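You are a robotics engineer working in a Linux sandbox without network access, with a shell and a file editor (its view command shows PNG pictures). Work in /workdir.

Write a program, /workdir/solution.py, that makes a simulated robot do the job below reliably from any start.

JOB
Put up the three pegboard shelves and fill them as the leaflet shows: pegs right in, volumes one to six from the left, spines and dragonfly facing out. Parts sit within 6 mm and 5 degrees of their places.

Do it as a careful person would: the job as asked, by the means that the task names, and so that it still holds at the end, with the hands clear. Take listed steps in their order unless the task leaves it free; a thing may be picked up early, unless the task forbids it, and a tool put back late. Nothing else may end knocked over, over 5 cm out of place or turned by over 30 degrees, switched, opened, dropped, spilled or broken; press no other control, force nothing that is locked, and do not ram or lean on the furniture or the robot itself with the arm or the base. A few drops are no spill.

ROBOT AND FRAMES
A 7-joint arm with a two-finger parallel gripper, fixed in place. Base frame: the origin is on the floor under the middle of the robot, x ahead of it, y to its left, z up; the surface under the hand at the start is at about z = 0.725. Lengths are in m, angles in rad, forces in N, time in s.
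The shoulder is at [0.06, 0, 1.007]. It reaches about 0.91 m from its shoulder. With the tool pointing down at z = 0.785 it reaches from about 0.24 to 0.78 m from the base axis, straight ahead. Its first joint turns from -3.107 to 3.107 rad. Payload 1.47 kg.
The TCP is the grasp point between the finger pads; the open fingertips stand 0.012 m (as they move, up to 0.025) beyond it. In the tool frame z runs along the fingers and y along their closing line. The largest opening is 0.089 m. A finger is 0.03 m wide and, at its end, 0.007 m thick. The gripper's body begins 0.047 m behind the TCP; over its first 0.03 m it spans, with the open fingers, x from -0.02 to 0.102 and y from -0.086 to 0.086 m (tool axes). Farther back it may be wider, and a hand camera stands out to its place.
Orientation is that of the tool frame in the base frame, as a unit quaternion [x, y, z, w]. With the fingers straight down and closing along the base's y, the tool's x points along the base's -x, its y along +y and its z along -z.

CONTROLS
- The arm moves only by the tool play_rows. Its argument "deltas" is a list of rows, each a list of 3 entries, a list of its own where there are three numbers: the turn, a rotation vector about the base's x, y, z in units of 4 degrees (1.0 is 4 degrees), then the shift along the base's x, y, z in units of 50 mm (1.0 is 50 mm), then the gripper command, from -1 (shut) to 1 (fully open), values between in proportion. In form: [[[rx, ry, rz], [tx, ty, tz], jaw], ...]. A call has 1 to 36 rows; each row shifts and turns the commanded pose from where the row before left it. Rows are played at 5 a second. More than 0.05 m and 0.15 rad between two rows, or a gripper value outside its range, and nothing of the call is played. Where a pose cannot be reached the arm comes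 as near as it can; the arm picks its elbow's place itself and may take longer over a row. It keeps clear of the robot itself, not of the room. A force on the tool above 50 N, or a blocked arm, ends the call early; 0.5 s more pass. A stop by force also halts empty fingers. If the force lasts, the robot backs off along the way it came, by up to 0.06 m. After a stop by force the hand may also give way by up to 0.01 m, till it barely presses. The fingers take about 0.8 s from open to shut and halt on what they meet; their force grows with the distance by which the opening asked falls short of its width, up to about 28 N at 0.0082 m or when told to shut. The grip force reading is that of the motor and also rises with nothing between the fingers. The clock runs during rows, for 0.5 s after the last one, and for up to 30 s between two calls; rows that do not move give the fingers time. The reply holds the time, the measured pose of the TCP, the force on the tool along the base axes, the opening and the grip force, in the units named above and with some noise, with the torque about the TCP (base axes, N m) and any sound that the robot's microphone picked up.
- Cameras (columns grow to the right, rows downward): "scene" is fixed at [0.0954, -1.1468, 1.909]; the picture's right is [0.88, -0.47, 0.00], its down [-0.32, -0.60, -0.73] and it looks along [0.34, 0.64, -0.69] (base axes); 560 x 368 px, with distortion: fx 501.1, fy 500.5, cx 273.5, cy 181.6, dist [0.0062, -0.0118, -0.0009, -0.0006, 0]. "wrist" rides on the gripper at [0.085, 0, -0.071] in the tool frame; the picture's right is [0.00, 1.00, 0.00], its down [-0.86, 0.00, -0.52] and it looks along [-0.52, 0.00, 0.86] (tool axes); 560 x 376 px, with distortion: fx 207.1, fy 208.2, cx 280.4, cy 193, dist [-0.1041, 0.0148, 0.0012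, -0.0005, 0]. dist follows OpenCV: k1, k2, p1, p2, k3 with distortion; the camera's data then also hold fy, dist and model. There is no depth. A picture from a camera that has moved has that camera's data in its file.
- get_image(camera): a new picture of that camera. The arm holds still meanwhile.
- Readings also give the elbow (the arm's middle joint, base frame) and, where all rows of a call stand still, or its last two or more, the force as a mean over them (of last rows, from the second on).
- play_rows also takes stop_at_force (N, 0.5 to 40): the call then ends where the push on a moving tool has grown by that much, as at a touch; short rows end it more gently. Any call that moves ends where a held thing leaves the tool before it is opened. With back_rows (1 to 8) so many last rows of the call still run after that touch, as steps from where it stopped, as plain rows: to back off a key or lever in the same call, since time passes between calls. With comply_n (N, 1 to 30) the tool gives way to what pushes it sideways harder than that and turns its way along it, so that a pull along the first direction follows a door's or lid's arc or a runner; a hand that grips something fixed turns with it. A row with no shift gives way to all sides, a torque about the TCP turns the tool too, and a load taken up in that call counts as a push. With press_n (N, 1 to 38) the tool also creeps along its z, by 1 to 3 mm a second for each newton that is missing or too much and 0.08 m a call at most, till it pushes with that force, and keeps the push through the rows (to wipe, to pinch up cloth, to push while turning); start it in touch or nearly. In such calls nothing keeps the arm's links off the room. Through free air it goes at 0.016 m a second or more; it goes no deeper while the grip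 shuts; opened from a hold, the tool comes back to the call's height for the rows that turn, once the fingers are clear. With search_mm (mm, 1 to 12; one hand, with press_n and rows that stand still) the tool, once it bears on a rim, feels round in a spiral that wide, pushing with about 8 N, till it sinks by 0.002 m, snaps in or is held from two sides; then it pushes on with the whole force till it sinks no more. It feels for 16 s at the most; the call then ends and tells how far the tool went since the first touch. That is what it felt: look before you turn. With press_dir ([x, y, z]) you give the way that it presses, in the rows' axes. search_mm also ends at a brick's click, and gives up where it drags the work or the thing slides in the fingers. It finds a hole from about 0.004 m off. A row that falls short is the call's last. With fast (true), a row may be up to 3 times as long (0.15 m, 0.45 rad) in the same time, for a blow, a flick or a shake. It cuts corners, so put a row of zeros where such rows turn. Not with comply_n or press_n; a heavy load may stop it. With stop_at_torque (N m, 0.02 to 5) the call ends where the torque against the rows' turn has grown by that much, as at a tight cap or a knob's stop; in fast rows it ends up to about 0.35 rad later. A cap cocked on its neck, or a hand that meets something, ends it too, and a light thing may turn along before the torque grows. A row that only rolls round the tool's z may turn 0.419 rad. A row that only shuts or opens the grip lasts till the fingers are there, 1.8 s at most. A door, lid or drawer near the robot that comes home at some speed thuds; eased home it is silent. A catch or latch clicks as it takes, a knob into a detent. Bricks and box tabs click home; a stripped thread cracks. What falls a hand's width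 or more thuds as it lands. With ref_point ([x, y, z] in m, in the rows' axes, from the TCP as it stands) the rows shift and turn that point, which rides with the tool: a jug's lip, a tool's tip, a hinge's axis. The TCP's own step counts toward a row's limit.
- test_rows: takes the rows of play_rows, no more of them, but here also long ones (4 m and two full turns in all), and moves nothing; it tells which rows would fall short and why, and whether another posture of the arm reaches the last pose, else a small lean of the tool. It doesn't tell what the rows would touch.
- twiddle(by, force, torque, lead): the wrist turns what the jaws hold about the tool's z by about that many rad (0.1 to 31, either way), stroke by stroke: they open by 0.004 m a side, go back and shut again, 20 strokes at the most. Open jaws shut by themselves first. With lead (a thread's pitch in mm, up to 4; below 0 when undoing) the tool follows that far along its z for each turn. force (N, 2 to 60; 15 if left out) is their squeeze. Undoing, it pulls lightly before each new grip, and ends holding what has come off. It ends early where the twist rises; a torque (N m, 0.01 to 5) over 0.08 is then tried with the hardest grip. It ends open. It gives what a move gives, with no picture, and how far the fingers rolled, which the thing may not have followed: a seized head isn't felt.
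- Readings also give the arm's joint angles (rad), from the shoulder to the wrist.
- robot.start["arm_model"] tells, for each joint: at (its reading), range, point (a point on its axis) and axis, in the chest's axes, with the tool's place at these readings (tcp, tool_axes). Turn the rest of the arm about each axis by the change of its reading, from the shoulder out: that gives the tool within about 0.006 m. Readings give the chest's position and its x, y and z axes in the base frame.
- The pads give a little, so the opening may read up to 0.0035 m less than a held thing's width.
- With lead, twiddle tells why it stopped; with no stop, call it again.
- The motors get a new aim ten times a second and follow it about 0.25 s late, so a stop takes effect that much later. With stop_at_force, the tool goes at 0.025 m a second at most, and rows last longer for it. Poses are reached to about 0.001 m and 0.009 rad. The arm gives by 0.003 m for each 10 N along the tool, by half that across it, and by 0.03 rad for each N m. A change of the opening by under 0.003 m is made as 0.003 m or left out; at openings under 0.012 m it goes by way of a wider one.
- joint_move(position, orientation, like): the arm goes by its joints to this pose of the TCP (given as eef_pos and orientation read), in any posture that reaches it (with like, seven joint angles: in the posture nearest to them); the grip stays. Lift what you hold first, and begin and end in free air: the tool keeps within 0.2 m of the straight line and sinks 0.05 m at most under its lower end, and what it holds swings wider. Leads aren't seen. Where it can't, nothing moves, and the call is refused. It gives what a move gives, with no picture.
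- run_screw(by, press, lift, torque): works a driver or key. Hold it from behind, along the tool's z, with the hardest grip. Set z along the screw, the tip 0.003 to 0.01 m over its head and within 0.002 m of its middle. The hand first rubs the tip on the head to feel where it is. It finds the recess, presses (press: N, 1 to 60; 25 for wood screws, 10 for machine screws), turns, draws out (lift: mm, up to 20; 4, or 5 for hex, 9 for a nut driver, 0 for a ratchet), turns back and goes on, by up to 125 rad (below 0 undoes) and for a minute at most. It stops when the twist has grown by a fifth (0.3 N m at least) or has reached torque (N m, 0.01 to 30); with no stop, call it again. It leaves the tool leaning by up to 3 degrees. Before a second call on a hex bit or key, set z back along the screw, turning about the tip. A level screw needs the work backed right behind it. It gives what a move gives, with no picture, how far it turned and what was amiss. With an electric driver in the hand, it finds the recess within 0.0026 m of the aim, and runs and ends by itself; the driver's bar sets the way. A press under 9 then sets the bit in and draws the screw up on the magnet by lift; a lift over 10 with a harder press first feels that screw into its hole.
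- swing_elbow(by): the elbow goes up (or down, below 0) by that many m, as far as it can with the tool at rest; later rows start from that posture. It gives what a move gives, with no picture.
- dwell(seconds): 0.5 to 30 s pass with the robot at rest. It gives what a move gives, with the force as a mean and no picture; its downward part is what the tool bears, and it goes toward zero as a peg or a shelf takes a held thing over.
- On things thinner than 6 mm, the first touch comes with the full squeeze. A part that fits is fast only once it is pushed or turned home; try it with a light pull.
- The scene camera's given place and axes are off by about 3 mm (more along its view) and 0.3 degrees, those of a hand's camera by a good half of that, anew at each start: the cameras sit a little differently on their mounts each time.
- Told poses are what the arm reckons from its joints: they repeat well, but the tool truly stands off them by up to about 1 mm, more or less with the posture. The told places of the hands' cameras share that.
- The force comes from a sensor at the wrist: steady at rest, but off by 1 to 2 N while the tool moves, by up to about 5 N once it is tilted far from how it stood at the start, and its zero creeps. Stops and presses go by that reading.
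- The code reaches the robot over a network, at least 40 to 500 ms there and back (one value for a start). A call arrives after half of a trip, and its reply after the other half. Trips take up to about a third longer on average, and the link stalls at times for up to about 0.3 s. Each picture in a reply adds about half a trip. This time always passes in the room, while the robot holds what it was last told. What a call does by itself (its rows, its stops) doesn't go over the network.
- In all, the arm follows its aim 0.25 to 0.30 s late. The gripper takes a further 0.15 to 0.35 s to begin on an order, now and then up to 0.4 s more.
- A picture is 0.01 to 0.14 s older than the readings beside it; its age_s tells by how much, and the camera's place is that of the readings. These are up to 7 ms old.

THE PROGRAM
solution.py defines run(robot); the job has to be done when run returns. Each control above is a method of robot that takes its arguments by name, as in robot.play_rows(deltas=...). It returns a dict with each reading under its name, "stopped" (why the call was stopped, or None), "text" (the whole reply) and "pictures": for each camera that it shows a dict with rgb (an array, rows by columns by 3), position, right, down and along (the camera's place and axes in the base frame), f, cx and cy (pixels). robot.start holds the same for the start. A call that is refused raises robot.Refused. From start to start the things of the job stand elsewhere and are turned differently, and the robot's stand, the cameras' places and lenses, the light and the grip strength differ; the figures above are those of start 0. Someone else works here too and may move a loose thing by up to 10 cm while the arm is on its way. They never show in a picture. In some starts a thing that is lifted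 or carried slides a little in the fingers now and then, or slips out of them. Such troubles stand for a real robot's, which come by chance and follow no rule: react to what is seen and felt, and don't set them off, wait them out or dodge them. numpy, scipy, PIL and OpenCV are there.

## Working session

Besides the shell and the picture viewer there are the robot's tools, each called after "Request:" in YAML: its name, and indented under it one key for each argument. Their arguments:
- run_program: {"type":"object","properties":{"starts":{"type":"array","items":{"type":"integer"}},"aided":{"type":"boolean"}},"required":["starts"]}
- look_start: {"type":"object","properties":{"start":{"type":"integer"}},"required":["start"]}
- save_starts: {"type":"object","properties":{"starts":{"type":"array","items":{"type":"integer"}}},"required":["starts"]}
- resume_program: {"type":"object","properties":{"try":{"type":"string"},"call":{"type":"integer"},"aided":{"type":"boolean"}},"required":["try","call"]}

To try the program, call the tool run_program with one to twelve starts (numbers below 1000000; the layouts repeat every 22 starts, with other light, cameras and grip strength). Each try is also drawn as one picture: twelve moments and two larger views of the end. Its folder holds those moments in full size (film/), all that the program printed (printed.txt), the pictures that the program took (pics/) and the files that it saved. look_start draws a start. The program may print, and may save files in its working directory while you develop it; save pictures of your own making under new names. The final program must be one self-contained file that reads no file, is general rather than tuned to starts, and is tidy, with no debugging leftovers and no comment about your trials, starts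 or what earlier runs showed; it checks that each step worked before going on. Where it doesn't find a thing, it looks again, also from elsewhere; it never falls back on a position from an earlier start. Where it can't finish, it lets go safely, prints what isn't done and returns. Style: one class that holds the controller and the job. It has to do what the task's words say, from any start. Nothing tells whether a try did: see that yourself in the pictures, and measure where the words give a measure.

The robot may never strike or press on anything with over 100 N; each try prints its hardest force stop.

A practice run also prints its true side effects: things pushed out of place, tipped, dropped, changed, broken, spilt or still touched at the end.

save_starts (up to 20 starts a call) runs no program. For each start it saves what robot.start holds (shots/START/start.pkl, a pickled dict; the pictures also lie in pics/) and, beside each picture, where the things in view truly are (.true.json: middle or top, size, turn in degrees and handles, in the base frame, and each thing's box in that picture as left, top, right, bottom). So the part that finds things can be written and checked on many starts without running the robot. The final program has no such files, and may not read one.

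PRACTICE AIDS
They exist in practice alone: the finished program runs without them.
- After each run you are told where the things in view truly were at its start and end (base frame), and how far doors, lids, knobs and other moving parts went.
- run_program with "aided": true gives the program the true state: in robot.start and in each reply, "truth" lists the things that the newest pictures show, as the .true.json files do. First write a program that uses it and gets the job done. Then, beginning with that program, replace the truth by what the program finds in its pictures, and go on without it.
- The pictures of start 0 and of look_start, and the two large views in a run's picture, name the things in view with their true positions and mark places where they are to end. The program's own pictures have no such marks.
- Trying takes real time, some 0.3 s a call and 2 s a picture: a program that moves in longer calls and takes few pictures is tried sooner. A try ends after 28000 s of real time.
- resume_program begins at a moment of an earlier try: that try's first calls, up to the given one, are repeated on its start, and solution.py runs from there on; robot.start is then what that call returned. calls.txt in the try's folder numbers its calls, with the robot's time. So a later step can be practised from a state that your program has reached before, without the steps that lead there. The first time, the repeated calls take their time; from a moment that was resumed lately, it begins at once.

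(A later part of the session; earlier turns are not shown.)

```bash
cd /workdir && cat src/f_plan.py
```

```text
    # ---------------------------------------------------------------- planning

    def on_board(self, T, x=0.0, y=0.0, z=0.0):
        """The pose shifted along the pegboard's axes."""
        return moved(T, self.board[:3, :3] @ (x, y, z))

    def stretch(self, T):
        """How far the wrist is from the shoulder."""
        return np.linalg.norm(carried(T, -WRIST * EZ) - self.points[1])

    @staticmethod
    def foot(thing, T):
        """The point under a thing's middle at the height of its lowest edge."""
        return np.r_[T[:2, 3], T[2, 3] + (thing.shape.edges[:, :3] @ T[2, :3]).min()]

    def shelved(self, thing, T):
        """Whether a thing at T is up at the pegboard, and not on the table."""
        return self.foot(thing, T)[2] > TABLE + 0.06 and carried(inverse(self.board), T[:3, 3])[0] > -0.125

    def ways(self, thing, T, at, style='straight'):
        """The tool's ways to its pose at a thing at T, with the thing and without it; each is far, near and at."""
        def path(*offsets):
            return [self.on_board(at, *offset) for offset in offsets] + [at]

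        def along_pads(way):
            return moved(at, unit(way - at[:3, 1] * (way @ at[:3, 1])) * 0.066)

        back, out = -at[:3, 2], -self.board[:3, 0]
        if not self.shelved(thing, T):
            foot = self.foot(thing, T)
            aside, lift = {'straight': (0 * EZ, 0.05 * EZ), 'drawn out': (0.14 * out, 0.11 * out + 0.02 * EZ),
                           'slanted': (0.12 * unit(back * (1, 1, 0)), 0.05 * unit(back + 0.3 * EZ))}[style]
            high = moved(raised(shift(foot + 0.06 * EZ), TABLE + 0.165), aside)
            for lean in np.arange(0, 37, 6) * DEG:
                far = high @ turn(np.cross(unit(foot - self.points[1]), EZ) * lean) @ shift(-foot) @ at
                if self.stretch(far) < EASY_REACH:
                    break
            return [far, moved(at, lift), at], [far, along_pads(back if style == 'drawn out' else lift), at]
        if thing.kind == 'peg':
            return (path((-0.14, 0, max(0.0, CRUISE - at[2, 3])), (-0.056, 0, 0)),
                    path((-0.09, 0, 0.06), (-0.045, 0, 0.03)))
        if thing.kind.endswith('board'):
            over = max(0.03, 0.98 - at[2, 3])
            return path((-0.13, 0, over), (-0.02, 0, 0.025)), path((-0.1, 0, over / 2), (-0.07, 0, 0))
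        side = -0.007 * (thing.kind == 'book' and abs(at[2, 1]) < 0.1)
        return (path((-0.12, side, 0.06), (0, side, 0.03)),
                [self.on_board(at, -0.11, 0, 0.077), along_pads(out + 0.7 * EZ), at])

    @staticmethod
    def squared(T, pick):
        """Where a thing at T will stand once the fingers have shut on it."""
        return T @ pick.lean

    def pick_ways(self, thing, pick):
        T = self.squared(thing.T, pick)
        return (self.ways(thing, T, T @ pick.hold.T, pick.style)[0],
                self.ways(thing, T, thing.T @ pick.entry, pick.style)[1])

    def new_pick(self, hold, lean, entry, width, cost):
        return Record(hold=hold, lean=lean, entry=entry, width=width, cost=cost, blockers=set(),
                      checks=[self.check_grasp, self.check_pick, self.check_arm])

    @staticmethod
    def weariness(thing, at):
        """A cost for the tries at about a tool pose that have been in vain."""
        return sum(2.5 for T in thing.vain if np.linalg.norm((at - T)[:3] * (0.04, 0.04, 0.04, 1)) < 0.02)

    def pinches(self, thing, final):
        """The holds within reach on a thing as it stands, each with the turn that suits the thing to it and a cost."""
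        count, T = SYMMETRY.get(thing.kind, 1), thing.T
        floor = self.foot(thing, T)[2] if self.shelved(thing, T) and thing.kind != 'peg' else TABLE
        for hold, k in itertools.product(grasps(thing.kind, final), range(count)):
            flip = turn(EZ * 2 * np.pi * k / count)
            at, cost = T @ flip @ hold.T, hold.cost
            level = abs(at[2, 1]) < 0.5
            sunk = max(0.0, floor + 0.003 - (at[2, 3] + 0.024 * at[2, 2] - 0.0155 * abs(at[2, 0]))) * level
            if at[2, 2] > 0.1 or sunk > (0.012 if final else 0.016) or self.stretch(at) > FULL_REACH + 0.04:
                continue
            if not final:
                cost += 0.8 * (1 + at[2, 2]) * level + 10 * np.linalg.norm(carried(at, PAD * EZ)[:2] - T[:2, 3])
            for more in (0, 0.009) if level and not final and T[2, 2] < 0.99 else (0,):
                lifted = inverse(T @ flip) @ moved(at, z=sunk + more)
                if not more or (np.abs(carried(lifted, 0.011 * EZ)) < thing.shape.half).all():
                    yield Record(T=lifted, width=hold.width) if sunk + more else hold, flip, cost + 50 * sunk + 120 * more

    def picks(self, thing, final):
        """The ways to take a thing that are within reach, not yet checked for room."""
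        T, found = thing.T, []
        twists = [np.multiply(twist, way * DEG) for twist in TWISTS.get(thing.kind, ()) for way in (1, -1)]
        for hold, flip, cost in self.pinches(thing, final):
            at = T @ flip @ hold.T
            found.append(self.new_pick(hold, flip, flip @ hold.T, hold.width, cost))
            pad, ahead = shift(carried(at, PAD * EZ)), np.cross(at[:3, 1], EZ)
            for yaw, tip in twists if np.abs(T[2, :3]).max() > 0.99 and abs(at[2, 1]) < 0.1 else ():
                lean = (inverse(T) @ pad @ turn(EZ * yaw) @ turn(ahead * np.sign(ahead @ T[:3, 3]) * tip)
                        @ inverse(pad) @ T @ flip)
                found.append(self.new_pick(hold, lean, lean @ hold.T, hold.width + 0.05 * np.hypot(yaw, tip),
                                           cost + 1 + 7 * abs(yaw) + 20 * abs(tip) + 4 * thing.misses))
        for scoop in scoops(thing.kind) if thing.kind in SLABS and not final else ():
            if T[2, :3] @ scoop.up > 0.7 and (T @ scoop.entry)[2, 2] < 0.1:
                found.append(self.new_pick(scoop.hold, scoop.lean, scoop.entry, scoop.width, scoop.cost))
        for pick in found:
            pick.cost += self.weariness(thing, T @ pick.entry)
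        return found

    def load_clash(self, thing, path, hold, world):
        load = posed(inverse(hold.T), thing.shape.box)
        need = np.minimum(self.leeway(posed(path[2], load), world, 0.0), -0.002)
        far_off = np.linalg.norm((path[1] - path[2])[:3, 3]) > 0.08
        return self.judge(posed(self.swept(path[:2 + far_off]), load), world, need)[0]

    def check_grasp(self, thing, pick, world):
        at = thing.T @ pick.entry
        pick.blockers = {None} if self.stretch(at) > FULL_REACH else self.hand_clash(
            [at], min(pick.width + ROOMS[-1], OPENING), world)[0]

    def check_pick(self, thing, pick, world):
        """Gives a pick the path and the opening that meet the least."""
        rated = []
        for (fee, pick.style), room in itertools.product(self.styles(thing), ROOMS):
            loaded, empty = self.pick_ways(thing, pick)
            if abs((empty[1] - empty[2])[:3, 3] @ empty[2][:3, 2]) < 0.01:
                continue
            opening = min(pick.width + room, OPENING)
            touched, near = self.hand_clash(empty + loaded[2:], opening, world)
            touched |= self.hand_clash(loaded, pick.hold.width, world)[0] | self.load_clash(thing, loaded, pick.hold, world)
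            rated.append(Record(cost=pick.cost + 0.5 * near + fee + 150 * (ROOMS[0] - room), blockers=touched,
                                style=pick.style, opening=opening, path=empty + loaded[::-1]))
            if not touched:
                break
        vars(pick).update(vars(min(rated, key=self.price, default=Record(blockers={None}))))

    def styles(self, thing):
        """The ways in which a thing may be lifted, with their fees."""
        if self.shelved(thing, thing.T):
            return [(0, 'straight')]
        close = carried(inverse(self.board), thing.T[:3, 3])[0] > -0.2
        return [(0, 'straight'), (0.5, 'slanted')] + [(2, 'drawn out')] * int(close)

    @staticmethod
    def release_width(thing, width):
        return min(width + (0.022 if thing.kind.endswith('board') else 0.013), OPENING)

    def check_place(self, thing, place, world):
        """Gives a place its path, and finds what stands in that."""
        at = place.T @ place.hold.T
        if at[2, 2] > 0.1 or self.stretch(at) > FULL_REACH:
            place.blockers = {None}
            return
        loaded, empty = self.ways(thing, place.T, at)
        place.path = loaded + empty[1::-1]
        touched, near = self.hand_clash(place.path, self.release_width(thing, place.hold.width), world)
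        place.blockers = touched | self.load_clash(thing, loaded, place.hold, world)
        place.cost += 0.5 * near
        if place.blockers and place.spare:
            place.blockers = {None}

    def check_arm(self, thing, option, world):
        """Adds what the arm makes of an option's path."""
        touched, cost, option.q = (self.postures(option.path, world) or [({None}, 0.0, None)])[0]
        option.blockers = option.blockers | touched
        option.cost += 0.5 * cost

    def check_carry(self, thing, plan, world):
        """Joins a plan's pick and place by a route on which rows can carry the thing, or at a fee by joint moves."""
        hold, rated = plan.pick.hold, [Record(path=plan.pick.path, q=plan.pick.q, blockers=set(), cost=9.0)]
        boxes = np.concatenate([hand_boxes(hold.width), posed(inverse(hold.T), thing.shape.box)])
        for route in itertools.islice(self.routes(plan.pick.path[-1], plan.place.path[0], boxes, world), 3):
            path = plan.pick.path + route + plan.place.path
            for touched, cost, q in self.postures(path, world)[:1]:
                rated.append(Record(path=path, q=q, blockers=touched, cost=0.5 * cost))
            if self.price(rated[-1]) < 1.2:
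                break
        vars(plan).update(vars(min(rated, key=self.price)))

    @staticmethod
    def imagining(thing, T, planner):
        """What a planner makes of a thing at another pose."""
        here, thing.T = thing.T, T
        plan, thing.T = planner(thing), here
        return plan

    def check_onward(self, thing, plan, world):
        """Gives a plan's target a fee for how hard it would be for the next step's planner to take the thing on."""
        target = plan.targets[0]
        if not hasattr(target, 'fee'):
            onward = self.imagining(thing, target.T, plan.onward)
            target.fee = max(onward.pick.cost - 2.5, 0) if onward and not onward.pick.blockers else np.inf

    @staticmethod
    def price(*options, guess=0.9):
        """The options' costs, with a guess for the checks still to come and a fee for each thing in the way."""
        blockers = set().union(*(option.blockers for option in options))
        if None in blockers:
            return np.inf
        return 10 * len(blockers) + sum(option.cost + guess * len(getattr(option, 'checks', ())) for option in options)

    def suiting(self, hold, targets):
        """The targets at which a hold has the tool point down, and hardly back toward the robot."""
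        at = np.array([target.T for target in targets]).reshape(-1, 4, 4) @ hold.T
        outward = (at[:, :2, 2] * unit(at[:, :2, 3] - self.points[0, :2])).sum(1)
        return list(itertools.compress(targets, (at[:, 2, 2] < 0.1) & (outward > -0.55)))

    def cheapest(self, thing, picks, targets, onward=None):
        """The best plan from one of the picks to one of the targets.

        Each is checked only as far as is needed, and the longer that takes, the more those count that are nearly checked.
        """
        world, places, queue, order, effort = self.world(thing), {}, [], itertools.count(), 0

        def price(plan):
            return (self.price(plan, plan.pick, plan.place, guess=0.9 * (1 + effort // 50))
                    + getattr(plan.targets[0], 'fee', 0))

        def enter(plan):
            if price(plan) < np.inf:
                heapq.heappush(queue, (price(plan), next(order), plan))

        def propose(pick, targets):
            while targets:
                place = places.setdefault((id(pick.hold), len(targets)), Record(
                    **vars(targets[0]), hold=pick.hold, blockers=set(), checks=[self.check_place, self.check_arm]))
                if None not in place.blockers and getattr(targets[0], 'fee', 0) < np.inf:
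                    return enter(Record(pick=pick, place=place, targets=targets, fresh=True, cost=0.0, blockers=set(),
                                        onward=onward, checks=[self.check_onward] * bool(onward) + [self.check_carry]))
                targets = targets[1:]

        suited = {key: self.suiting(hold, targets) for key, hold in {id(pick.hold): pick.hold for pick in picks}.items()}
        for pick in picks:
            propose(pick, suited[id(pick.hold)])
        while queue and effort < 400:
            known, _, plan = heapq.heappop(queue)
            part = max(plan.pick, plan.place, key=lambda option: len(option.checks))
            part = part if part.checks else plan
            if price(plan) < known + 1e-6:
                if not part.checks:
                    plan.blockers = plan.blockers | plan.pick.blockers | plan.place.blockers
                    plan.cost = known
                    return plan
                effort += (part is plan) * 3 + (len(part.checks) == 1)
                part.checks.pop(0)(thing, part, world)
            if plan.fresh and None not in plan.pick.blockers and (len(plan.pick.checks) < 2 or price(plan) == np.inf):
                plan.fresh = False
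                propose(plan.pick, plan.targets[1:])
            enter(plan)
        return None

    def final_targets(self, thing):
        """A thing's place, and the spots from which it can be pushed there."""
        return [Record(T=self.on_board(thing.goal, x * MM) @ shift(y=y * MM), cost=cost, spare=False)
                for x, y, cost in ((0, 0, 0), *STANDOFFS.get(thing.kind, ()))]

    def plan_final(self, thing):
        return self.cheapest(thing, self.picks(thing, True), self.final_targets(thing))

    def room_for(self, *options):
        """The boxes that the hand and the arm sweep on the options' paths."""
        swept = []
        for option in options:
            swept += [posed(self.swept(option.path, 0.04), hand_boxes(0.05)),
                      self.arm_boxes(self.follow(option.q[None], option.path)[0][0, ::2])]
        return np.concatenate([boxes.reshape(-1, 4, 4) for boxes in swept])

    def free_spots(self, thing, stance, yaws, keep_free=(), count=30):
        """Targets on the table, away from the work, its edge and other things, with the stance turned to the robot."""
        places = grid_mm(np.arange(-560, -170, 30), np.arange(-800, 380, 30), [-self.foot(thing, stance)[2] / MM])
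        spots = carried(self.board, places)
        away = spots[:, :2] - self.points[0, :2]
        reach, others, found = np.linalg.norm(away, axis=1), self.world(thing).boxes[1:], []
        for yaw, fee in yaws.items():
            poses = np.tile(stance, (len(spots), 1, 1))
            bearings = np.arctan2(away[:, 1], away[:, 0]) + yaw * DEG
            poses[:, :3, :3] = Rotation.from_rotvec(np.outer(bearings, EZ)).as_matrix() @ stance[:3, :3]
            poses[:, :3, 3] = spots
            boxes = posed(shift(z=0.001) @ poses, thing.shape.box)[:, 0]
            room = box_gaps(others, boxes, 0.07)
            inside = self.inland(spots) - np.abs(self.board[:3, 0] @ poses[:, :3, :3]) @ thing.shape.half
            fine = (0.27 < reach) & (reach < 0.8) & (room > 0.035) & (inside > 0.02)
            for swept in keep_free:
                fine &= box_gaps(swept, boxes, 0.02) > 0.015
            costs = (fee + 50 * (0.07 - room) + 2 * (places[:, 1] > -0.4) + 6 * np.abs(reach - 0.6)
                     + 35 * np.maximum(0.12 - inside, 0))
            kept = []
            for k in np.nonzero(fine)[0][np.argsort(costs[fine])]:
                if len(kept) < count and np.linalg.norm(spots[kept] - spots[k], axis=1).min(initial=1) > 0.055:
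                    kept.append(k)
            found += [Record(T=poses[k], spare=True, cost=costs[k]) for k in kept]
        return sorted(found, key=lambda spot: spot.cost)

    def spare_targets(self, thing, keep_free=()):
        """Lists of free spots with their fees: upright and turned to the robot, turned otherwise, in other stances."""
        upright = turn(EZ * (heading(thing.goal) - heading(self.board))) @ thing.shape.rest
        facing = (0, 30, -30, 60, -60, 90) if thing.kind.endswith('board') else (0,)
        yield 0, self.free_spots(thing, upright, {yaw: abs(yaw) / 90 for yaw in facing}, keep_free)
        yield 5, self.free_spots(thing, upright, ANY_YAW, keep_free, 5)
        for fee, stances in STOPOVERS.get(thing.kind, {}).items():
            spots = [spot for down in stances for spot in self.free_spots(thing, attitude(down), ANY_YAW, keep_free, 4)]
            yield fee, sorted(spots, key=lambda spot: spot.cost)

    def plan_aside(self, thing, for_regrip=False, keep_free=()):
        """A plan to stand a thing on a free spot; for a regrip, on one from which it can go on toward its place."""
        best, picks = None, self.picks(thing, False)
        reached = [fee for fee, stances in STOPOVERS.get(thing.kind, {}).items()
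                   if (np.array(stances) @ thing.T[2, :3] < -0.99).any()]
        for fee, spots in self.spare_targets(thing, keep_free):
            if fee in reached or best and best.cost < fee + 14:
                break
            picks = [pick for pick in picks if None not in pick.blockers]
            plan = self.cheapest(thing, picks, spots, self.plan_final if for_regrip and not fee else None)
            if plan and not (best and best.cost < plan.cost + fee):
                best, plan.cost = plan, plan.cost + fee
        return best

    def plan_relay(self, thing, keep_free):
        """A plan to lay a fallen thing, just as it lies, on a free spot from which it can be stood up."""
        spots = self.free_spots(thing, attitude(-thing.T[2, :3]), ANY_YAW, keep_free, 3)
        return self.cheapest(thing, self.picks(thing, False), spots, self.plan_aside)

    def plan_push(self, thing, T, way):
        """A path on which the shut fingertips push a thing, low down, along one of the pegboard's axes to T."""
        world, half, along = self.world(thing), thing.shape.half, self.board[:3, :3] @ way
        travel = max(0.0, (T[:3, 3] - thing.T[:3, 3]) @ along)
        height = 0.0 if half[2] < 0.02 else (0.02 if way[0] else 0.016) - half[2]
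        point = T[:3, 3] - along * (half @ np.abs(way)) + T[:3, 2] * height
        if thing.kind == 'book':
            point -= self.board[:3, 1] * 0.003 * way[0]
        options = []
        for tilt, yaw, roll in itertools.product((57, 48, 67), way[1] * np.array([25, 15, 40]) if way[1] else (0,),
                                                 (0,) if thing.kind == 'peg' else (90, -90)):
            at = slant(tilt * DEG, heading(self.board) + yaw * DEG) @ turn(EZ * roll * DEG)
            at[:3, 3] = point - foremost(at, along)
            near = moved(at, -along * (travel + 0.012))
            path = [moved(near @ shift(z=-0.11), z=0.02), near, at]
            touched, cost = self.hand_clash(path[:2] + [moved(at, -along * 0.007)], 0.0, world)
            options.append(Record(path=path, blockers=touched, cost=0.3 * cost + abs(tilt - 57) / 20))
            if None not in touched:
                self.check_arm(thing, options[-1], world)
                if self.price(options[-1]) < 1.5:
                    break
        return min(options, key=self.price)
```

```bash
cd /workdir && cat src/f_slide.py
```

```text
    # ------------------------------------------- things that cannot be pinched

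    def shelves(self):
        return [thing for thing in self.things if thing.kind.endswith('board') and thing.placed]

    def floor_under(self, point):
        """The top of the shelf over which a point lies, or else of the table."""
        for shelf in self.shelves():
            offset = carried(inverse(shelf.T), point)
            if offset[2] > 0 and (np.abs(offset) < shelf.shape.half + 0.01)[:2].all():
                return shelf.T @ shift(z=0.008)
        return self.board

    @staticmethod
    def upper_face(thing):
        """The direction in a slab's frame that points up as it lies on a face; None if it does not."""
        up = np.eye(3)[thing.shape.half.argmin()]
        rise = thing.T[2, :3] @ up
        return up * np.sign(rise) if thing.kind in SLABS and abs(rise) > 0.85 else None

    def levelled(self, thing, floor):
        """The pose that a lying slab takes once it is off whatever props it up; other things keep theirs."""
        up, local = self.upper_face(thing), inverse(floor) @ thing.T
        if up is None:
            return thing.T
        local[:3] = np.c_[attitude(-local[:3, :3] @ up)[:3, :3] @ local[:3, :3], (*local[:2, 3], thing.shape.half.min())]
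        return floor @ local

    def plan_take(self, thing):
        """One of the easier picks of a thing that pass all their checks, or None."""
        world, effort = self.world(thing), 0
        for pick in sorted(self.picks(thing, False), key=self.price):
            while pick.checks and None not in pick.blockers:
                effort += len(pick.checks) == 1
                pick.checks.pop(0)(thing, pick, world)
            if None not in pick.blockers or effort > 15:
                return None if None in pick.blockers else pick
        return None

    def berths(self, thing, level, floor):
        """Where a thing could be taken up.

        That is anywhere near by, but a slab too wide to pinch needs a rim over its floor's front edge, or a kerb.
        """
        half, up, found = thing.shape.half, self.upper_face(thing), []
        if up is None or np.median(half) < OPENING / 2:
            steps = np.vstack([circle(radius, 8) for radius in ((0.04, 0.08, 0.13) if floor is self.board else (0.025,))])
            return [Record(T=self.on_board(level, x, y), cost=10 * x, planner=self.plan_take) for x, y in steps
                    if carried(inverse(self.board), level[:3, 3])[0] + x > TABLE_EDGE + 0.04]
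        edges = ([shift(TABLE_EDGE, y) for y in np.arange(-0.56, 0.42, 0.06)] if floor is self.board
                 else [shift(-0.0525, carried(inverse(floor), level[:3, 3])[1])])
        for ahead in AXES:
            length, frame = half @ np.abs(ahead), np.eye(4)
            if ahead @ up or length > 0.07:
                continue
            frame[:3, :3] = ahead, np.cross(up, ahead), up
            fee = sum(fee / 3 for fee, stances in STOPOVERS.get(thing.kind, {}).items()
                      for down in stances if down @ ahead > 0)
            yaw = heading(inverse(floor) @ level @ inverse(frame))
            for askew, edge in itertools.product({0, np.clip(yaw, -0.6, 0.6) * (abs(yaw) < 1.6)}, edges):
                T = floor @ edge @ shift(max(length - 0.036, 0.016), 0, half.min()) @ turn(EZ * askew) @ frame
                found += [Record(T=T, cost=fee, planner=self.plan_take)] * int(np.linalg.norm(T[:2, 3]) > 0.3)
            if floor is self.board:
                found += [Record(T=floor @ kerb @ shift(-length - 0.007, 0, half.min() - 0.008) @ frame, cost=fee + 5,
                                 planner=self.plan_tip) for kerb in KERBS]
        return found

    @staticmethod
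    def wiggled(start, goal):
        """The way of a drag. Friction turns a thing only while it slides, so a sharp turn is made in small loops."""
        way = twist_between(start, goal)
        loops = np.ceil(abs(way[5]) / (6 * DEG) - np.linalg.norm(way[:3]) / 0.04 - 0.5)
        phases = np.arange(1, 12 * loops) / 12
        radii = 0.01 * np.minimum(1, 2 * np.minimum(phases, loops - phases))
        return [moved(twisted(start, way * phase / loops), radius * np.cos(2 * np.pi * phase),
                      radius * np.sin(2 * np.pi * phase))
                for phase, radius in zip(phases, radii)] + [goal]

    def crests(self, thing):
        """Points on a thing's top: its middle, and others ever nearer to the robot."""
        out = -self.board[:3, 0]
        if self.upper_face(thing) is None:
            points = carried(thing.T, thing.shape.edges[:, :3])
            top = points[points[:, 2] > points[:, 2].max() - 0.004]
            return [top.mean(0) + out * share * ((top - top.mean(0)) @ out).max() for share in (0, 0.6)]
        normal = thing.T[:3, :3] @ self.upper_face(thing)
        out = unit(out - EZ * (out @ normal) / normal[2])
        rim = (thing.shape.half / (np.abs(out @ thing.T[:3, :3]) + 1e-9)).min() - 0.012
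        return [thing.T[:3, 3] + normal * thing.shape.half.min() + out * rim * share for share in (0, 0.5, 1)]

    def best_of(self, thing, options, world, enough):
        """The first of the options that the arm can follow at a low price, or else the cheapest."""
        best = Record(blockers={None})
        for option in options:
            option.cost += self.weariness(thing, option.path[2])
            if self.price(option) < self.price(best):
                self.check_arm(thing, option, world)
                best = min(best, option, key=self.price)
            if self.price(best) < enough:
                break
        return best

    def drags(self, thing, motion, world):
        """The paths on which the fingertips, pressed on a thing's top, move it along its floor by a motion."""
        way, crests = twist_between(thing.T, motion @ thing.T), self.crests(thing)
        bearing = np.arctan2(*(thing.T[:2, 3] + way[:2] / 2)[::-1]) - way[5] / 2
        for point, (tilt, roll) in itertools.product(crests, DRAG_LEANS):
            at = slant(tilt * DEG, bearing) @ turn(EZ * roll * DEG)
            opening = SPREAD * (self.upper_face(thing) is not None and abs(roll) != 90)
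            at[:3, 3] = point - foremost(at, -EZ, opening)
            path = [moved(at @ shift(z=-0.13), z=0.02), moved(at, z=0.012), at, motion @ at]
            path += [motion @ T for T in path[1::-1]]
            touched, near = self.hand_clash(path[:3] + self.wiggled(*path[2:4]) + path[4:], opening, world)
            yield Record(path=path, opening=opening, T=motion @ thing.T, act=self.drag, blockers=touched,
                         cost=0.3 * near + tilt / 40 + 60 * np.linalg.norm(point - crests[0]))

    def plan_drag(self, thing):
        """The first leg of the best route, straight or with one bend, on which a thing can be dragged to a berth."""
        floor, world = self.floor_under(thing.T[:3, 3]), self.world(thing)
        level = self.levelled(thing, floor)
        need = self.leeway(posed(np.array([thing.T, level]), thing.shape.box), world, 0.012)
        need[:len(self.fixed)] = np.minimum(need[:len(self.fixed)], -0.004)
        bends = [twisted(level, self.random.normal(0, spread, 6) * (1, 1, 0, 0, 0, 6))
                 for spread in np.geomspace(0.025, 0.25, 70 * (floor is self.board))]
        bends = [Record(T=T) for T in bends if carried(inverse(floor), T[:3, 3])[0] > TABLE_EDGE + 0.07]

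        def span(A, B):
            return np.linalg.norm(twist_between(A, B).reshape(2, 3), axis=1) @ (10, 3)

        def met(A, B):
            return self.judge(posed(self.swept([A, B]), thing.shape.box), world, need)[0]

        routes = [(span(level, bend.T) + span(bend.T, berth.T) + berth.cost + (bend is not berth), bend, berth)
                  for berth in self.berths(thing, level, floor) for bend in [berth] + bends]
        best, least = None, 60
        for cost, bend, berth in sorted(routes, key=lambda route: route[0]):
            if cost + getattr(berth, 'fee', 3) > least:
                continue
            if not hasattr(bend, 'met'):
                bend.met = met(thing.T, bend.T @ inverse(level) @ thing.T)
            route = Record(cost=cost, blockers=bend.met if None in bend.met else bend.met | met(bend.T, berth.T))
            if bend is not berth and None not in route.blockers:
                hand = [shift(T[:3, 3] + 0.035 * EZ) @ slant(0, np.arctan2(T[1, 3], T[0, 3])) for T in (bend.T, berth.T)]
                route.blockers |= self.hand_clash(hand, 0.05, world)[0] - {None}
            if self.price(route) + getattr(berth, 'fee', 3) > least:
                continue
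            if not hasattr(berth, 'fee'):
                onward = self.imagining(thing, berth.T, berth.planner)
                berth.fee = self.price(onward) / 2 if onward else np.inf
            if not hasattr(bend, 'leg') and berth.fee < least:
                way = twist_between(level, bend.T)
                length = max(np.linalg.norm(way[:3]), 0.2 * abs(way[5]))
                share = 1 if length < 0.09 else min(0.25 / length, 1 - 0.03 / length * (bend is berth))
                motion = twisted(level, way * share) @ inverse(level)
                bend.leg = self.best_of(thing, self.drags(thing, motion, world), world, 2)
            if berth.fee < least and self.price(route, bend.leg) + berth.fee < least:
                least = self.price(route, bend.leg) + berth.fee
                best = Record(**vars(bend.leg) | {'blockers': route.blockers | bend.leg.blockers},
                              room=posed(self.swept([level, bend.T, berth.T], 0.03), thing.shape.box))
                self.log('route', round(least, 1), carried(inverse(floor), np.array([level[:3, 3], bend.T[:3, 3], berth.T[:3, 3]]))[:, :2].round(3).tolist(), berth.planner.__name__, best.blockers)  #D
        return best

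    @staticmethod
    def settled(thing, level, props):
        """The pose in which a slab comes to rest on the boxes that are in the way of its level pose."""
        half, middle = thing.shape.half, level[:3, 3]
        spans = [np.linspace(-size, size, int(size / 0.003)) if size > half.min() else [0] for size in half]
        offsets = np.array(list(itertools.product(*spans))) @ level[:3, :3].T
        heights = 10 * (1 - sight(middle + 10 * EZ, middle + offsets - half.min() * EZ, props))
        plane = linprog(EZ, A_ub=-offsets * (1, 1, 0) - EZ, b_ub=-heights, bounds=(None, None)).x
        return shift(middle + plane[2] * EZ) @ inverse(attitude(np.r_[plane[:2], -1])) @ shift(-middle) @ level

    def slide(self, thing, way, world):
        """The poses that a propped slab passes as it is shifted one way, until it lies flat or runs into something."""
        level, box, boxes = self.levelled(thing, self.board), thing.shape.box, world.boxes
        low = boxes[:, 2, 3] + (np.abs(boxes[:, 2, :3]) * boxes[:, 3, :3]).sum(1) < TABLE + 0.06
        poses, blockers = [self.settled(thing, level, boxes[low])], set()
        need = np.minimum(self.leeway(posed(np.array([thing.T, poses[0]]), box), world, 0.0), -0.002)
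        while len(poses) < 26 and self.inland(level[:3, 3]) > 0.06:
            rise = STRIDE * abs(poses[-1][:3, :3] @ self.upper_face(thing) @ way)
            blockers = blockers | self.judge(posed(moved(poses[-1], way * STRIDE), box), world,
                                             np.where(low, -0.002 - rise, need))[0]
            level = moved(level, way * STRIDE)
            poses = poses + [self.settled(thing, level, boxes[low])]
            flat = all(T[2, 3] < level[2, 3] + 0.001 for T in poses[-2:])
            if None not in blockers:
                yield Record(poses=poses, blockers=blockers, flat=flat, way=way)
            if None in blockers or flat:
                break

    def shoves(self, thing, axis, stop, world):
        """The paths on which the fingertips push a slab through a slide's poses by the rim behind one of its axes."""
        rim = (self.upper_face(thing) - axis) * thing.shape.half
        top, back = carried(thing.T, rim), -thing.T[:3, :3] @ axis
        tops = [carried(T, rim)[2] for T in stop.poses[:len(stop.poses) - 2 * stop.flat]] or [top[2]]
        heights = np.pad(np.minimum.accumulate(np.r_[top[2], tops][::-1])[::-1], (0, 2), 'edge')[1:len(stop.poses) + 1]
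        for depth, (tilt, roll) in itertools.product((0.013, 0.009), SHOVE_LEANS):
            at = slant(tilt * DEG, np.arctan2(back[1], back[0])) @ turn(EZ * roll * DEG)
            at[:3, 3] = top * (1, 1, 0) - at[:3, :3] @ (-0.0155 * np.cos(roll * DEG), 0, 0.022)
            steps = [moved(at, stop.way * STRIDE * k + EZ * (height - depth)) for k, height in enumerate(heights)]
            sunk = top[2] - heights[0] + depth
            behind = moved(steps[0], unit(back * (1, 1, 0)) * (0.012 + sunk * np.tan(max(tilt, 0) * DEG)))
            path = [moved(behind @ shift(z=-0.13), z=0.03), moved(behind, z=sunk + 0.012), behind, *steps[1:],
                    moved(steps[-1] @ shift(z=-0.13), -0.01 * stop.way)]
            touched, near = self.hand_clash(path, SPREAD, world)
            yield Record(path=path, act=self.shove, blockers=touched, cost=0.3 * near + abs(tilt) / 40)

    def plan_shift(self, thing):
        """The best way to shift a propped slab until it can be taken or lies flat; None if there is none.

        It is shoved by a rim, or dragged by its top if that is not downhill. Each vain try makes the choice more random.
        """
        world, level, up, stops = self.world(thing), self.levelled(thing, self.board), self.upper_face(thing), []
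        if self.shelved(thing, thing.T) or thing.T[2, 3] < level[2, 3] + 0.002:
            return None
        for axis, skew in itertools.product([axis for axis in AXES if not axis @ up], (0, 30, -30)):
            way = carried(turn(EZ * skew * DEG), level[:3, :3] @ axis)
            line = Record(axis=axis, open=True, fees={})
            cost = abs(skew) / 40 + 2 * abs(way @ self.board[:3, 1]) + self.random.uniform(0, 1.5 * len(thing.vain))
            stops += [(cost + 0.2 * len(stop.poses), line, stop) for stop in self.slide(thing, way, world)][1:]

        def fee(line, stop, k):
            if k not in line.fees:
                pick = self.imagining(thing, stop.poses[k], self.plan_take)
                line.fees[k] = self.price(pick) / 2 if pick else np.inf
            return line.fees[k]

        best, least = None, 50
        for cost, line, stop in sorted(stops, key=lambda entry: entry[0]):
            cost, last = cost + self.price(Record(blockers=stop.blockers, cost=0.0)), len(stop.poses) - 1
            if not line.open or cost + 3.5 > least:
                continue
            if stop.flat:
                cost += 6 + 6 * (carried(inverse(self.board), stop.poses[-1][:3, 3])[0] > -0.3)
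            else:
                cost += fee(line, stop, last) if fee(line, stop, last - 1) < np.inf else np.inf
            if cost < least:
                options = self.shoves(thing, line.axis, stop, world)
                if stop.way @ thing.T[:3, :3] @ up < 0.06:
                    options = itertools.chain(options, self.drags(thing, shift(stop.way * STRIDE * last), world))
                leg = self.best_of(thing, options, world, 2)
                line.open = None not in leg.blockers
                if cost + self.price(leg) < least:
                    least = cost + self.price(leg)
                    best = Record(**vars(leg) | {'blockers': leg.blockers | stop.blockers, 'T': stop.poses[-1]},
                                  room=posed(np.array(stop.poses), thing.shape.box))
                    self.log('shift', round(least, 1), (stop.way * STRIDE * last * 1000).round(), 'flat' * stop.flat, leg.act.__name__, best.blockers)  #D
        return best

    def plan_tip(self, thing):
        """The path on which the shut fingertips tip up a slab that lies against a kerb; None if there is none."""
        world, half, options = self.world(thing), thing.shape.half, []
        for kerb, out in itertools.product(KERBS, (0.008, 0.016, 0.024)) if self.upper_face(thing) is not None else ():
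            x, y, z = carried(inverse(self.board @ kerb), thing.T[:3, 3])
            kerb = self.board @ kerb @ shift(y=y)
            axes = kerb[:3, :3].T @ thing.T[:3, :3]
            length = 2 * half[np.abs(axes[0]).argmax()]
            if (np.abs(axes[0]).max() < 0.98 or abs(x + length / 2 + 0.01) > 0.013 or abs(y) > 0.025
                    or z > half.min() - 0.005):
                continue
            flat, poses, arc = shift(-length / 2, 0, half.min() - 0.008), [], []
            flat[:3, :3] = axes.round()
            for angle in np.linspace(0, 89.3, 7) * DEG:
                frame = kerb @ turn(EY * angle)
                at = turn(kerb[:3, 1] * (0.45 * angle - 30 * DEG)) @ slant(0, heading(self.board) + np.pi)
                tip = at[:3, :3] @ (0, 0.007 * np.sign(at[:3, 1] @ kerb[:3, 0]), 0.025)
                at[:3, 3] = carried(frame, np.array([-length, 0, 0.006])) - out * self.board[:3, 0] - tip
                poses.append(frame @ flat)
                arc.append(Record(T=at, way=frame[:3, 0]))
            behind = moved(arc[0].T, kerb[:3, 0] * (x + length / 2 - 0.01))
            path = [moved(behind, z=0.14), moved(behind, z=0.03), behind] + [step.T for step in arc] + [moved(at, z=0.05)]
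            touched, near = self.hand_clash(path, 0.0, world)
            touched |= self.judge(posed(shift(z=0.003) @ np.array(poses), thing.shape.box), world, -0.002)[0]
            options.append(Record(path=path, arc=arc, T=poses[-1], room=posed(np.array(poses), thing.shape.box),
                                  act=self.tip_up, blockers=touched, cost=0.3 * near + 100 * out))
            if None not in touched:
                self.check_arm(thing, options[-1], world)
        return min((option for option in options if None not in option.blockers), key=self.price, default=None)
```

```bash
cd /workdir && cat src/d_seek.py; cat ev.sh; cat t_state.py
```

```text
    # --------------------------------------------- looking for parts in any pose

    def edge_volume(self, views, corner, cells, screens):
        """For each of the lines and each voxel, how strongly the views show an edge there that runs that way."""
        axes = [corner[k] + VOXEL * np.arange(cells[k], dtype=np.float32) for k in (2, 1, 0)]
        voxels = np.stack(np.meshgrid(*axes, indexing='ij')[::-1], -1)
        coarse = voxels[2::5, 2::5, 2::5]
        parent = np.arange(coarse[..., 0].size).reshape(coarse.shape[:3]).repeat(5, 0).repeat(5, 1).repeat(5, 2).ravel()
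        found, total = np.zeros((len(LINES), parent.size), np.uint16), np.ones(parent.size, np.uint16)
        voxels, coarse = voxels.reshape(-1, 3), coarse.reshape(-1, 1, 3)
        for view in views:
            gx, gy = (layer / view.layers[0] for layer in view.layers[1:])
            double = (gy * gy - gx * gx).sum(2) - 2j * (gx * gy).sum(2)
            strength = np.sqrt(np.abs(double))
            double *= np.sqrt(strength / (strength + 0.04)) / (strength ** 2 + 1e-9)
            maps = np.maximum((double[..., None] * np.exp(-2j * np.pi * np.arange(12) / 12)).real, 0).astype(np.float32) ** 2
            maps = cv2.dilate(maps, np.ones((3, 3)))
            maps = (np.maximum(maps - 0.6 * cv2.blur(maps, (25, 25)), 0) * 255).astype(np.uint8)
            u, v = np.clip(self.project(view, voxels) + 0.5, 0, np.array(maps.shape[1::-1]) - 1).astype(int).T
            shown = np.nonzero(view.free[v, u] & (np.linalg.norm(voxels - view.T[:3, 3], axis=1)
                                                  < self.ranges(view, screens)[v, u] - VOXEL))[0]
            run = self.project(view, coarse + LINES * MM) - self.project(view, coarse)
            bins = np.round(np.arctan2(run[..., 1], run[..., 0]) * 12 / np.pi).astype(np.int8).T % 12
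            first, block = ((v * maps.shape[1] + u) * 12)[shown], parent[shown]
            for sums, line in zip(found, bins):
                sums[shown] += maps.ravel()[first + line[block]]
            total[shown] += 1
        return (found // total).astype(np.uint8).reshape(len(LINES), *cells[::-1])

    def volume_spots(self, kind, volume, corner, leanings, count):
        """The poses at which a kind's edges, as they show from above, meet the most in an edge volume.

        Each leaning is a direction that points down, with the heights of the lowest point to be tried.
        """
        edges, radius = KINDS[kind].edges, np.linalg.norm(KINDS[kind].half)
        pad = int(radius / VOXEL) + 2
        windows = np.lib.stride_tricks.sliding_window_view(
            np.pad(volume, ((0, 0), (0, 2 * pad), (pad, pad), (pad, pad))), volume.shape[2:], (2, 3))
        best, which, poses = np.zeros(volume.shape[2:], np.float32), np.zeros(volume.shape[2:], int), []
        for down, heights in leanings:
            lean = attitude(down)
            shown, along = showing(edges, -down, 0.2)
            some = np.nonzero(shown)[0][np.linspace(0, shown.sum() - 1, min(shown.sum(), 48)).astype(int)]
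            lean[2, 3] = (edges[:, :3] @ down).max()
            still = kind in ROUND and abs(down[2]) > 0.999
            for yaw in np.arange(0, 2 * np.pi, 7 if still else max(0.009 / radius, 5 * DEG)):
                T = turn(EZ * yaw) @ lean
                x, y, z = np.round(carried(T, edges[some, :3]) / VOXEL).astype(int).T
                line = np.abs(along[some] @ T[:3, :3].T @ LINES.T).argmax(1)
                for level in np.round(np.array(heights) / VOXEL).astype(int):
                    score = windows[line, z + level, y + pad, x + pad].sum(0, np.uint16) / np.float32(255 * (len(some) + 6))
                    which[score > best] = len(poses)
                    np.maximum(best, score, out=best)
                    poses.append(moved(T, z=level * VOXEL))
        return [moved(poses[which[j, i]], corner + VOXEL * np.array([i, j, 0])) for j, i in self.summits(best, 5, count)]

    def sightings(self, thing, views, floor, extent):
        """Fits of a thing in any pose on or above an area of a floor; the best come first, and no two are alike."""
        kind, screens = thing.kind, self.world(thing).boxes[1:]
        cells = np.ceil(np.r_[2 * np.array(extent), 0.135] / VOXEL / 5).astype(int) * 5
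        corner = floor[:3, 3] - np.r_[extent, 0]
        volume = self.edge_volume(views, corner, cells, screens)
        stances = [down for down in STANCES[kind] if kind not in SLABS or down.min() < 0]
        low = [down for down in downs(kind) if np.abs(down) @ thing.shape.half < thing.shape.half.min() + 0.02]
        found, kept = [], []
        for moves, count, leanings in (
                (self.flat_moves(0.005, 5 * DEG), 12, [(down, [0]) for down in stances]),
                (ALL_MOVES, 12, [(down, np.arange(0.008, 0.11, 0.006)) for down in stances]),
                (ALL_MOVES, 16, [(down, [0]) for down in downs(kind)] + [(down, [0.008, 0.016]) for down in low])):
            found += [self.rated(thing, self.fit(thing.shape.edges, T, views, screens, moves).T, views, floor)
                      for T in self.volume_spots(kind, volume, corner, leanings, count)]
        for fit in sorted(found, key=lambda fit: -fit.merit):
            if all(np.linalg.norm((fit.T - other.T)[:3, 3]) > 0.02 for other in kept):
                kept.append(fit)
        return kept

    @staticmethod
    def rested(thing, T, floor):
        """A pose set square on a floor if it is nearly so, and whether it was; a round thing is rolled to a level y."""
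        T = inverse(floor) @ T
        if thing.kind == 'peg':
            T = T @ turn(EX * np.arctan2(-T[2, 1], T[2, 2]))
        elif thing.kind in ROUND:
            T = T @ turn(EZ * np.arctan2(-T[2, 1], -T[2, 0]))
        down = T[:3, :3] @ max(STANCES[thing.kind], key=lambda down: -T[2, :3] @ down)
        level = shift(T[:3, 3]) @ attitude(down) @ shift(-T[:3, 3]) @ T
        lowest = carried(level, thing.shape.edges[:, :3])[:, 2].min()
        resting = -down[2] > np.cos(2 * DEG + 0.002 / thing.shape.half.max()) and -0.01 < lowest < 0.003
        return floor @ (moved(level, z=-lowest) if resting else T), resting

    def rated(self, thing, T, views, floor):
        """A thing's fit at about a pose, with a merit that also counts its colours and how it meets the room."""
        boxes = self.world(thing).boxes
        T, resting = self.rested(thing, T, floor)
        fit = self.fit(thing.shape.edges, T, views, boxes[1:], self.flat_moves(0.002, DEG), scales=(1.0,))
        points = carried(fit.T, np.vstack([np.zeros(3), thing.shape.edges[:, :3]]))
        inside = np.einsum('bji,bnj->bni', boxes[:, :3, :3], points - boxes[:, None, :3, 3])
        depth = (boxes[:, None, 3, :3] - np.abs(inside)).min(2).max(0)
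        looks = self.looks_of(thing.kind, fit.T, views, boxes[1:])
        likeness = self.cover_likeness(thing, looks) if thing.kind == 'book' else self.likeness(thing.kind, looks)
        oddness = 8 * np.mean(depth > 0.005) + 2 * (depth[0] > 0.003) + 100 * max(-0.004 - depth.max(), 0)
        fit.parts = (likeness, np.mean(depth > 0.005), depth[0], depth.max(), resting)  #D
        fit.merit = fit.score * likeness * np.exp(-oddness) + 0.03 * resting
        return fit

    def cover_likeness(self, thing, looks):
        """How well the tint of the covers suits a volume, and no other volume better, from 0 to 1."""
        sides = [looks[side] for side in ('left', 'right') if not np.isnan(looks[side][0])]
        if not sides:
            return 0.8 * self.likeness('book', looks)
        seen, misses = np.mean(sides, axis=0) - np.mean(sides), {}
        for name, cover in COVERS.items():
            tint = cover - cover.mean()
            misses[name] = np.linalg.norm(seen - tint * np.clip(seen @ tint / (tint @ tint), 0.35, 0.8))
        return float(np.clip(1.4 - 9 * misses[thing.name] + 6 * min(misses.values()), 0.2, 1))

    def print_evidence(self, thing, T, views, screens):
        """How well the prints that show bear out a pose: above 0 if they do, below if they do not."""
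        total, sign = 0.0, -1 if thing.name == PALE_VOLUME else 1
        for on, beside, normal, contrast in thing.shape.marks:
            found, weights = 0.0, 1e-6
            for view in views:
                way = view.T[:3, 3] - carried(T, on.mean(0))
                inked, plain = (self.colour_of(carried(T, points), T[:3, :3] @ normal, [view], screens)
                                for points in (on, beside))
                if len(inked) + len(plain) > 0.9 * (len(on) + len(beside)):
                    weight = (0.3 * way @ T[:3, :3] @ normal / (way @ way)) ** 2
                    found, weights = found + weight * sign * (inked.mean() - plain.mean()) / contrast, weights + weight
            total += (np.clip(found / weights, -1, 1) - 0.5) * min(weights / 0.3, 1)
        return total

    def right_way_round(self, thing, T, views):
        """Of the half turns that keep a thing's outline, the one that its edges and its prints bear out best."""
        screens = self.world(thing).boxes[1:]

        def merit(T):
            return (self.fit(thing.shape.edges, T, views, screens, self.flat_moves(0.001, 0), scales=(1.0,)).score
                    + 0.15 * self.print_evidence(thing, T, views, screens)
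                    - 0.004 * np.linalg.norm(twist_between(thing.last, T)[3:]))

        return max((T @ flip for flip in FLIPS), key=merit) if thing.kind in SLABS else T

    def polished(self, thing, T, views, floor):
        """The best fit of a thing near a pose, which may be well off along one of its axes or the wrong way round."""
        edges, screens = thing.shape.edges, self.world(thing).boxes[1:]
        best = self.fit(edges, T, views, screens, ALL_MOVES)
        for moves in [np.r_[axis * 0.022, 0, 0, 0][None] for axis in T[:3, :3].T] + [ALL_MOVES * 1.5, ALL_MOVES * 0.5]:
            best = max(best, self.fit(edges, best.T, views, screens, moves, ALL_MOVES[3:] * 0.3 * (len(moves) == 1)),
                       key=lambda fit: fit.score)
        return max((self.rated(thing, self.right_way_round(thing, pose, views), views, floor) for pose in (best.T, T)),
                   key=lambda fit: fit.merit)

    def haunts(self, point):
        """The areas in which to look for what was last at a point, the likeliest first, as floor and half sizes."""
        x, y, _ = carried(inverse(self.board), point) / MM
        middles = [(np.clip(x, -480, -100), np.clip(y, -800, 330))]
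        middles += sorted(itertools.product((-450, -130), (-800, -430, -60, 300)),
                          key=lambda middle: np.hypot(middle[0] - x, middle[1] - y))
        found = [(self.board @ shift(x * MM, y * MM), (0.24, 0.24)) for x, y in middles]
        for shelf in self.shelves():
            offset = carried(inverse(shelf.T), point)
            gap = (np.abs(offset) - shelf.shape.half)[:2].max()
            found.insert(len(found) if gap > 0.12 or offset[2] < 0 else int(gap > 0),
                         (shelf.T @ shift(z=0.008), shelf.shape.half[:2] + 0.04))
        return found

    def look_over(self, floor):
        """Pictures of an area from all sides. Whatever they do not show at its known pose counts as lost."""
        self.set_jaws(OPENING)
        point = floor[:3, 3] + 0.02 * EZ
        views = (self.views_of(point, 0.36, TABLE_SIDES) if floor[2, 3] < TABLE + 0.01
                 else self.views_of(point, 0.28, SHELF_SIDES, heading(self.board)))
        for thing in self.things:
            if thing.T is not None and np.linalg.norm(thing.T[:3, 3] - point) < 0.3 and not (
                    thing.kind in HOLDERS and thing.placed):
                fit = self.refit(thing, views)
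                if fit.count > 150 and fit.score < 0.25:
                    self.lose(thing, thing.T)
                elif fit.count > 150 and np.linalg.norm((fit.T - thing.T)[:3, 3]) > (0.007 if thing.placed else 0.003):
                    thing.T, thing.placed = fit.T, False
        return views

    def close_views(self, thing, T):
        self.set_jaws(OPENING)
        return self.views_of(T[:3, 3], 0.19 + 0.4 * thing.shape.half.max(), CLOSE_SIDES)

    def seek(self, thing):
        """Looks for a lost thing, first round where it was last known, and measures it from near by."""
        best = Record(merit=0.0)
        self.log('SEEK', thing.name, thing.last[:3, 3].round(3))  #D
        for count, (floor, extent) in enumerate(self.haunts(thing.last[:3, 3])):
            views = self.look_over(floor)
            for fit in self.sightings(thing, views, floor, extent)[:2] if views else ():
                if best.merit < 0.45 and fit.merit > max(0.24, best.merit - 0.05):
                    self.log('sighted', fit.T[:3, 3].round(3), round(fit.merit, 2), round(fit.score, 2))  #D
                    fit = self.polished(thing, fit.T, views + self.close_views(thing, fit.T), floor)
                    best = max(best, fit, key=lambda fit: fit.merit)
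            if best.merit > max(0.45 - 0.015 * count, 0.33):
                break
        if best.merit < 0.25:
            thing.setbacks += SETBACKS // 2
            raise RuntimeError(f'the {thing.name} was not found')
        thing.T, thing.movable, thing.unsure = best.T, True, True
        thing.faint = best.merit < 0.45 and thing.setbacks < 5
        thing.placed = thing.kind != 'peg' and self.fault(thing) < 0.7
        self.log('FOUND', thing.name, best.T[:3, 3].round(3), 'up', best.T[2, :3].round(2), round(best.merit, 2), np.round(best.parts, 2), self.truly(best.T, thing))  #D
        self.checkpoint('sought ' + thing.name)  #D

    def remeasure(self, thing):
        """Measures anew, in all its freedoms, a thing that may not lie quite as it is thought to."""
        views, floor, thing.last = self.close_views(thing, thing.T), self.floor_under(thing.T[:3, 3]), thing.T
        fits = [self.polished(thing, T, views, floor) for T in (thing.T, self.refit(thing, views, 0.022, 14 * DEG).T)]
        if views and max(fit.merit for fit in fits) < 0.45:
            around = moved(floor, (thing.T - floor)[:3, 3] * (1, 1, 0))
            fits += [self.polished(thing, fit.T, views, floor)
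                     for fit in self.sightings(thing, views, around, (0.12, 0.12))[:2]]
        best = max(fits, key=lambda fit: fit.merit)
        self.log('REMEASURE', thing.name, (twist_between(thing.T, best.T) * ([1000] * 3 + [57.3] * 3)).round(), 'up', best.T[2, :3].round(2), round(best.merit, 2), self.truly(best.T, thing))  #D
        if best.merit < 0.3:
            self.lose(thing, thing.T)
            raise RuntimeError(f'the {thing.name} is not where it was left')
        thing.T = best.T
#!/bin/bash
# ev.sh RUN t0 t1 [exclude-regex]: events without moves and refits
awk -v a=$2 -v b=$3 '$1+0>=a && $1+0<=b' runs/$1/log.txt | grep -v -E "^    |refit|CHECKPOINT|found|cover|${4:-zzz}" | sed -E 's/-?0\. /0 /g; s/\. / /g; s/\.\]/]/g; s/, / /g; s/  +/ /g; s/\[ /[/g; s/ \]/]/g; s/set\(\)/-/; s/False//; s/truth//; s/pocket volume//' | cut -c1-${5:-140}
"""load(run, time) -> mock job at the checkpoint nearest that time"""
from t_fall import *
import collections,functools
@functools.lru_cache(None)
def states(run):
    S=[]
    with open(f'runs/{run}/states.pkl','rb') as f:
        while True:
            try: S.append(pickle.load(f))
            except EOFError: return S
def load(a):
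    run,t=a.split(':'); run=run.replace('_','_start')
    t,label,st=min(states(run),key=lambda s:abs(s[0]-float(t))); st=copy.deepcopy(st)
    r=Mock(pickle.load(open(f"shots/{int(run.split('start')[1])%22}/start.pkl",'rb'))); j=K(r)
    for k in ('T','q','board','fixed','things'): setattr(j,k,st[k])
    r.bind(j); j.t0=time.process_time()
    for th in j.things:
        th.shape=C.KINDS[th.kind]; th.setbacks=0; th.vain=[]; th.faint=th.cornered=False; th.misses=0
    th0={t.name:t for t in states(run)[0][2]['things']}
    j.fixed=np.concatenate([j.fixed[:11]]+[C.posed(th0[t.name].T,C.HOLDERS[t.kind]) for t in j.things if t.kind in C.HOLDERS])
    th=j.named(label.replace('loose ','').replace('sought ',''))
    print('==',a,label,(C.carried(C.inverse(j.board),th.T[:3,3])*1000).round(),th.T[2,:3].round(2))
    return j,th
if __name__=='__main__':
  for a in sys.argv[1:]:
    j,th=load(a)
    try:
        for k in range(7):
            if not th.placed: j.advance(th)
        print('OK' if th.placed else 'FAILED',round(j.robot.t),round(time.process_time()-j.t0))
    except RuntimeError as e: print('FAILED',e,round(time.process_time()-j.t0))
```

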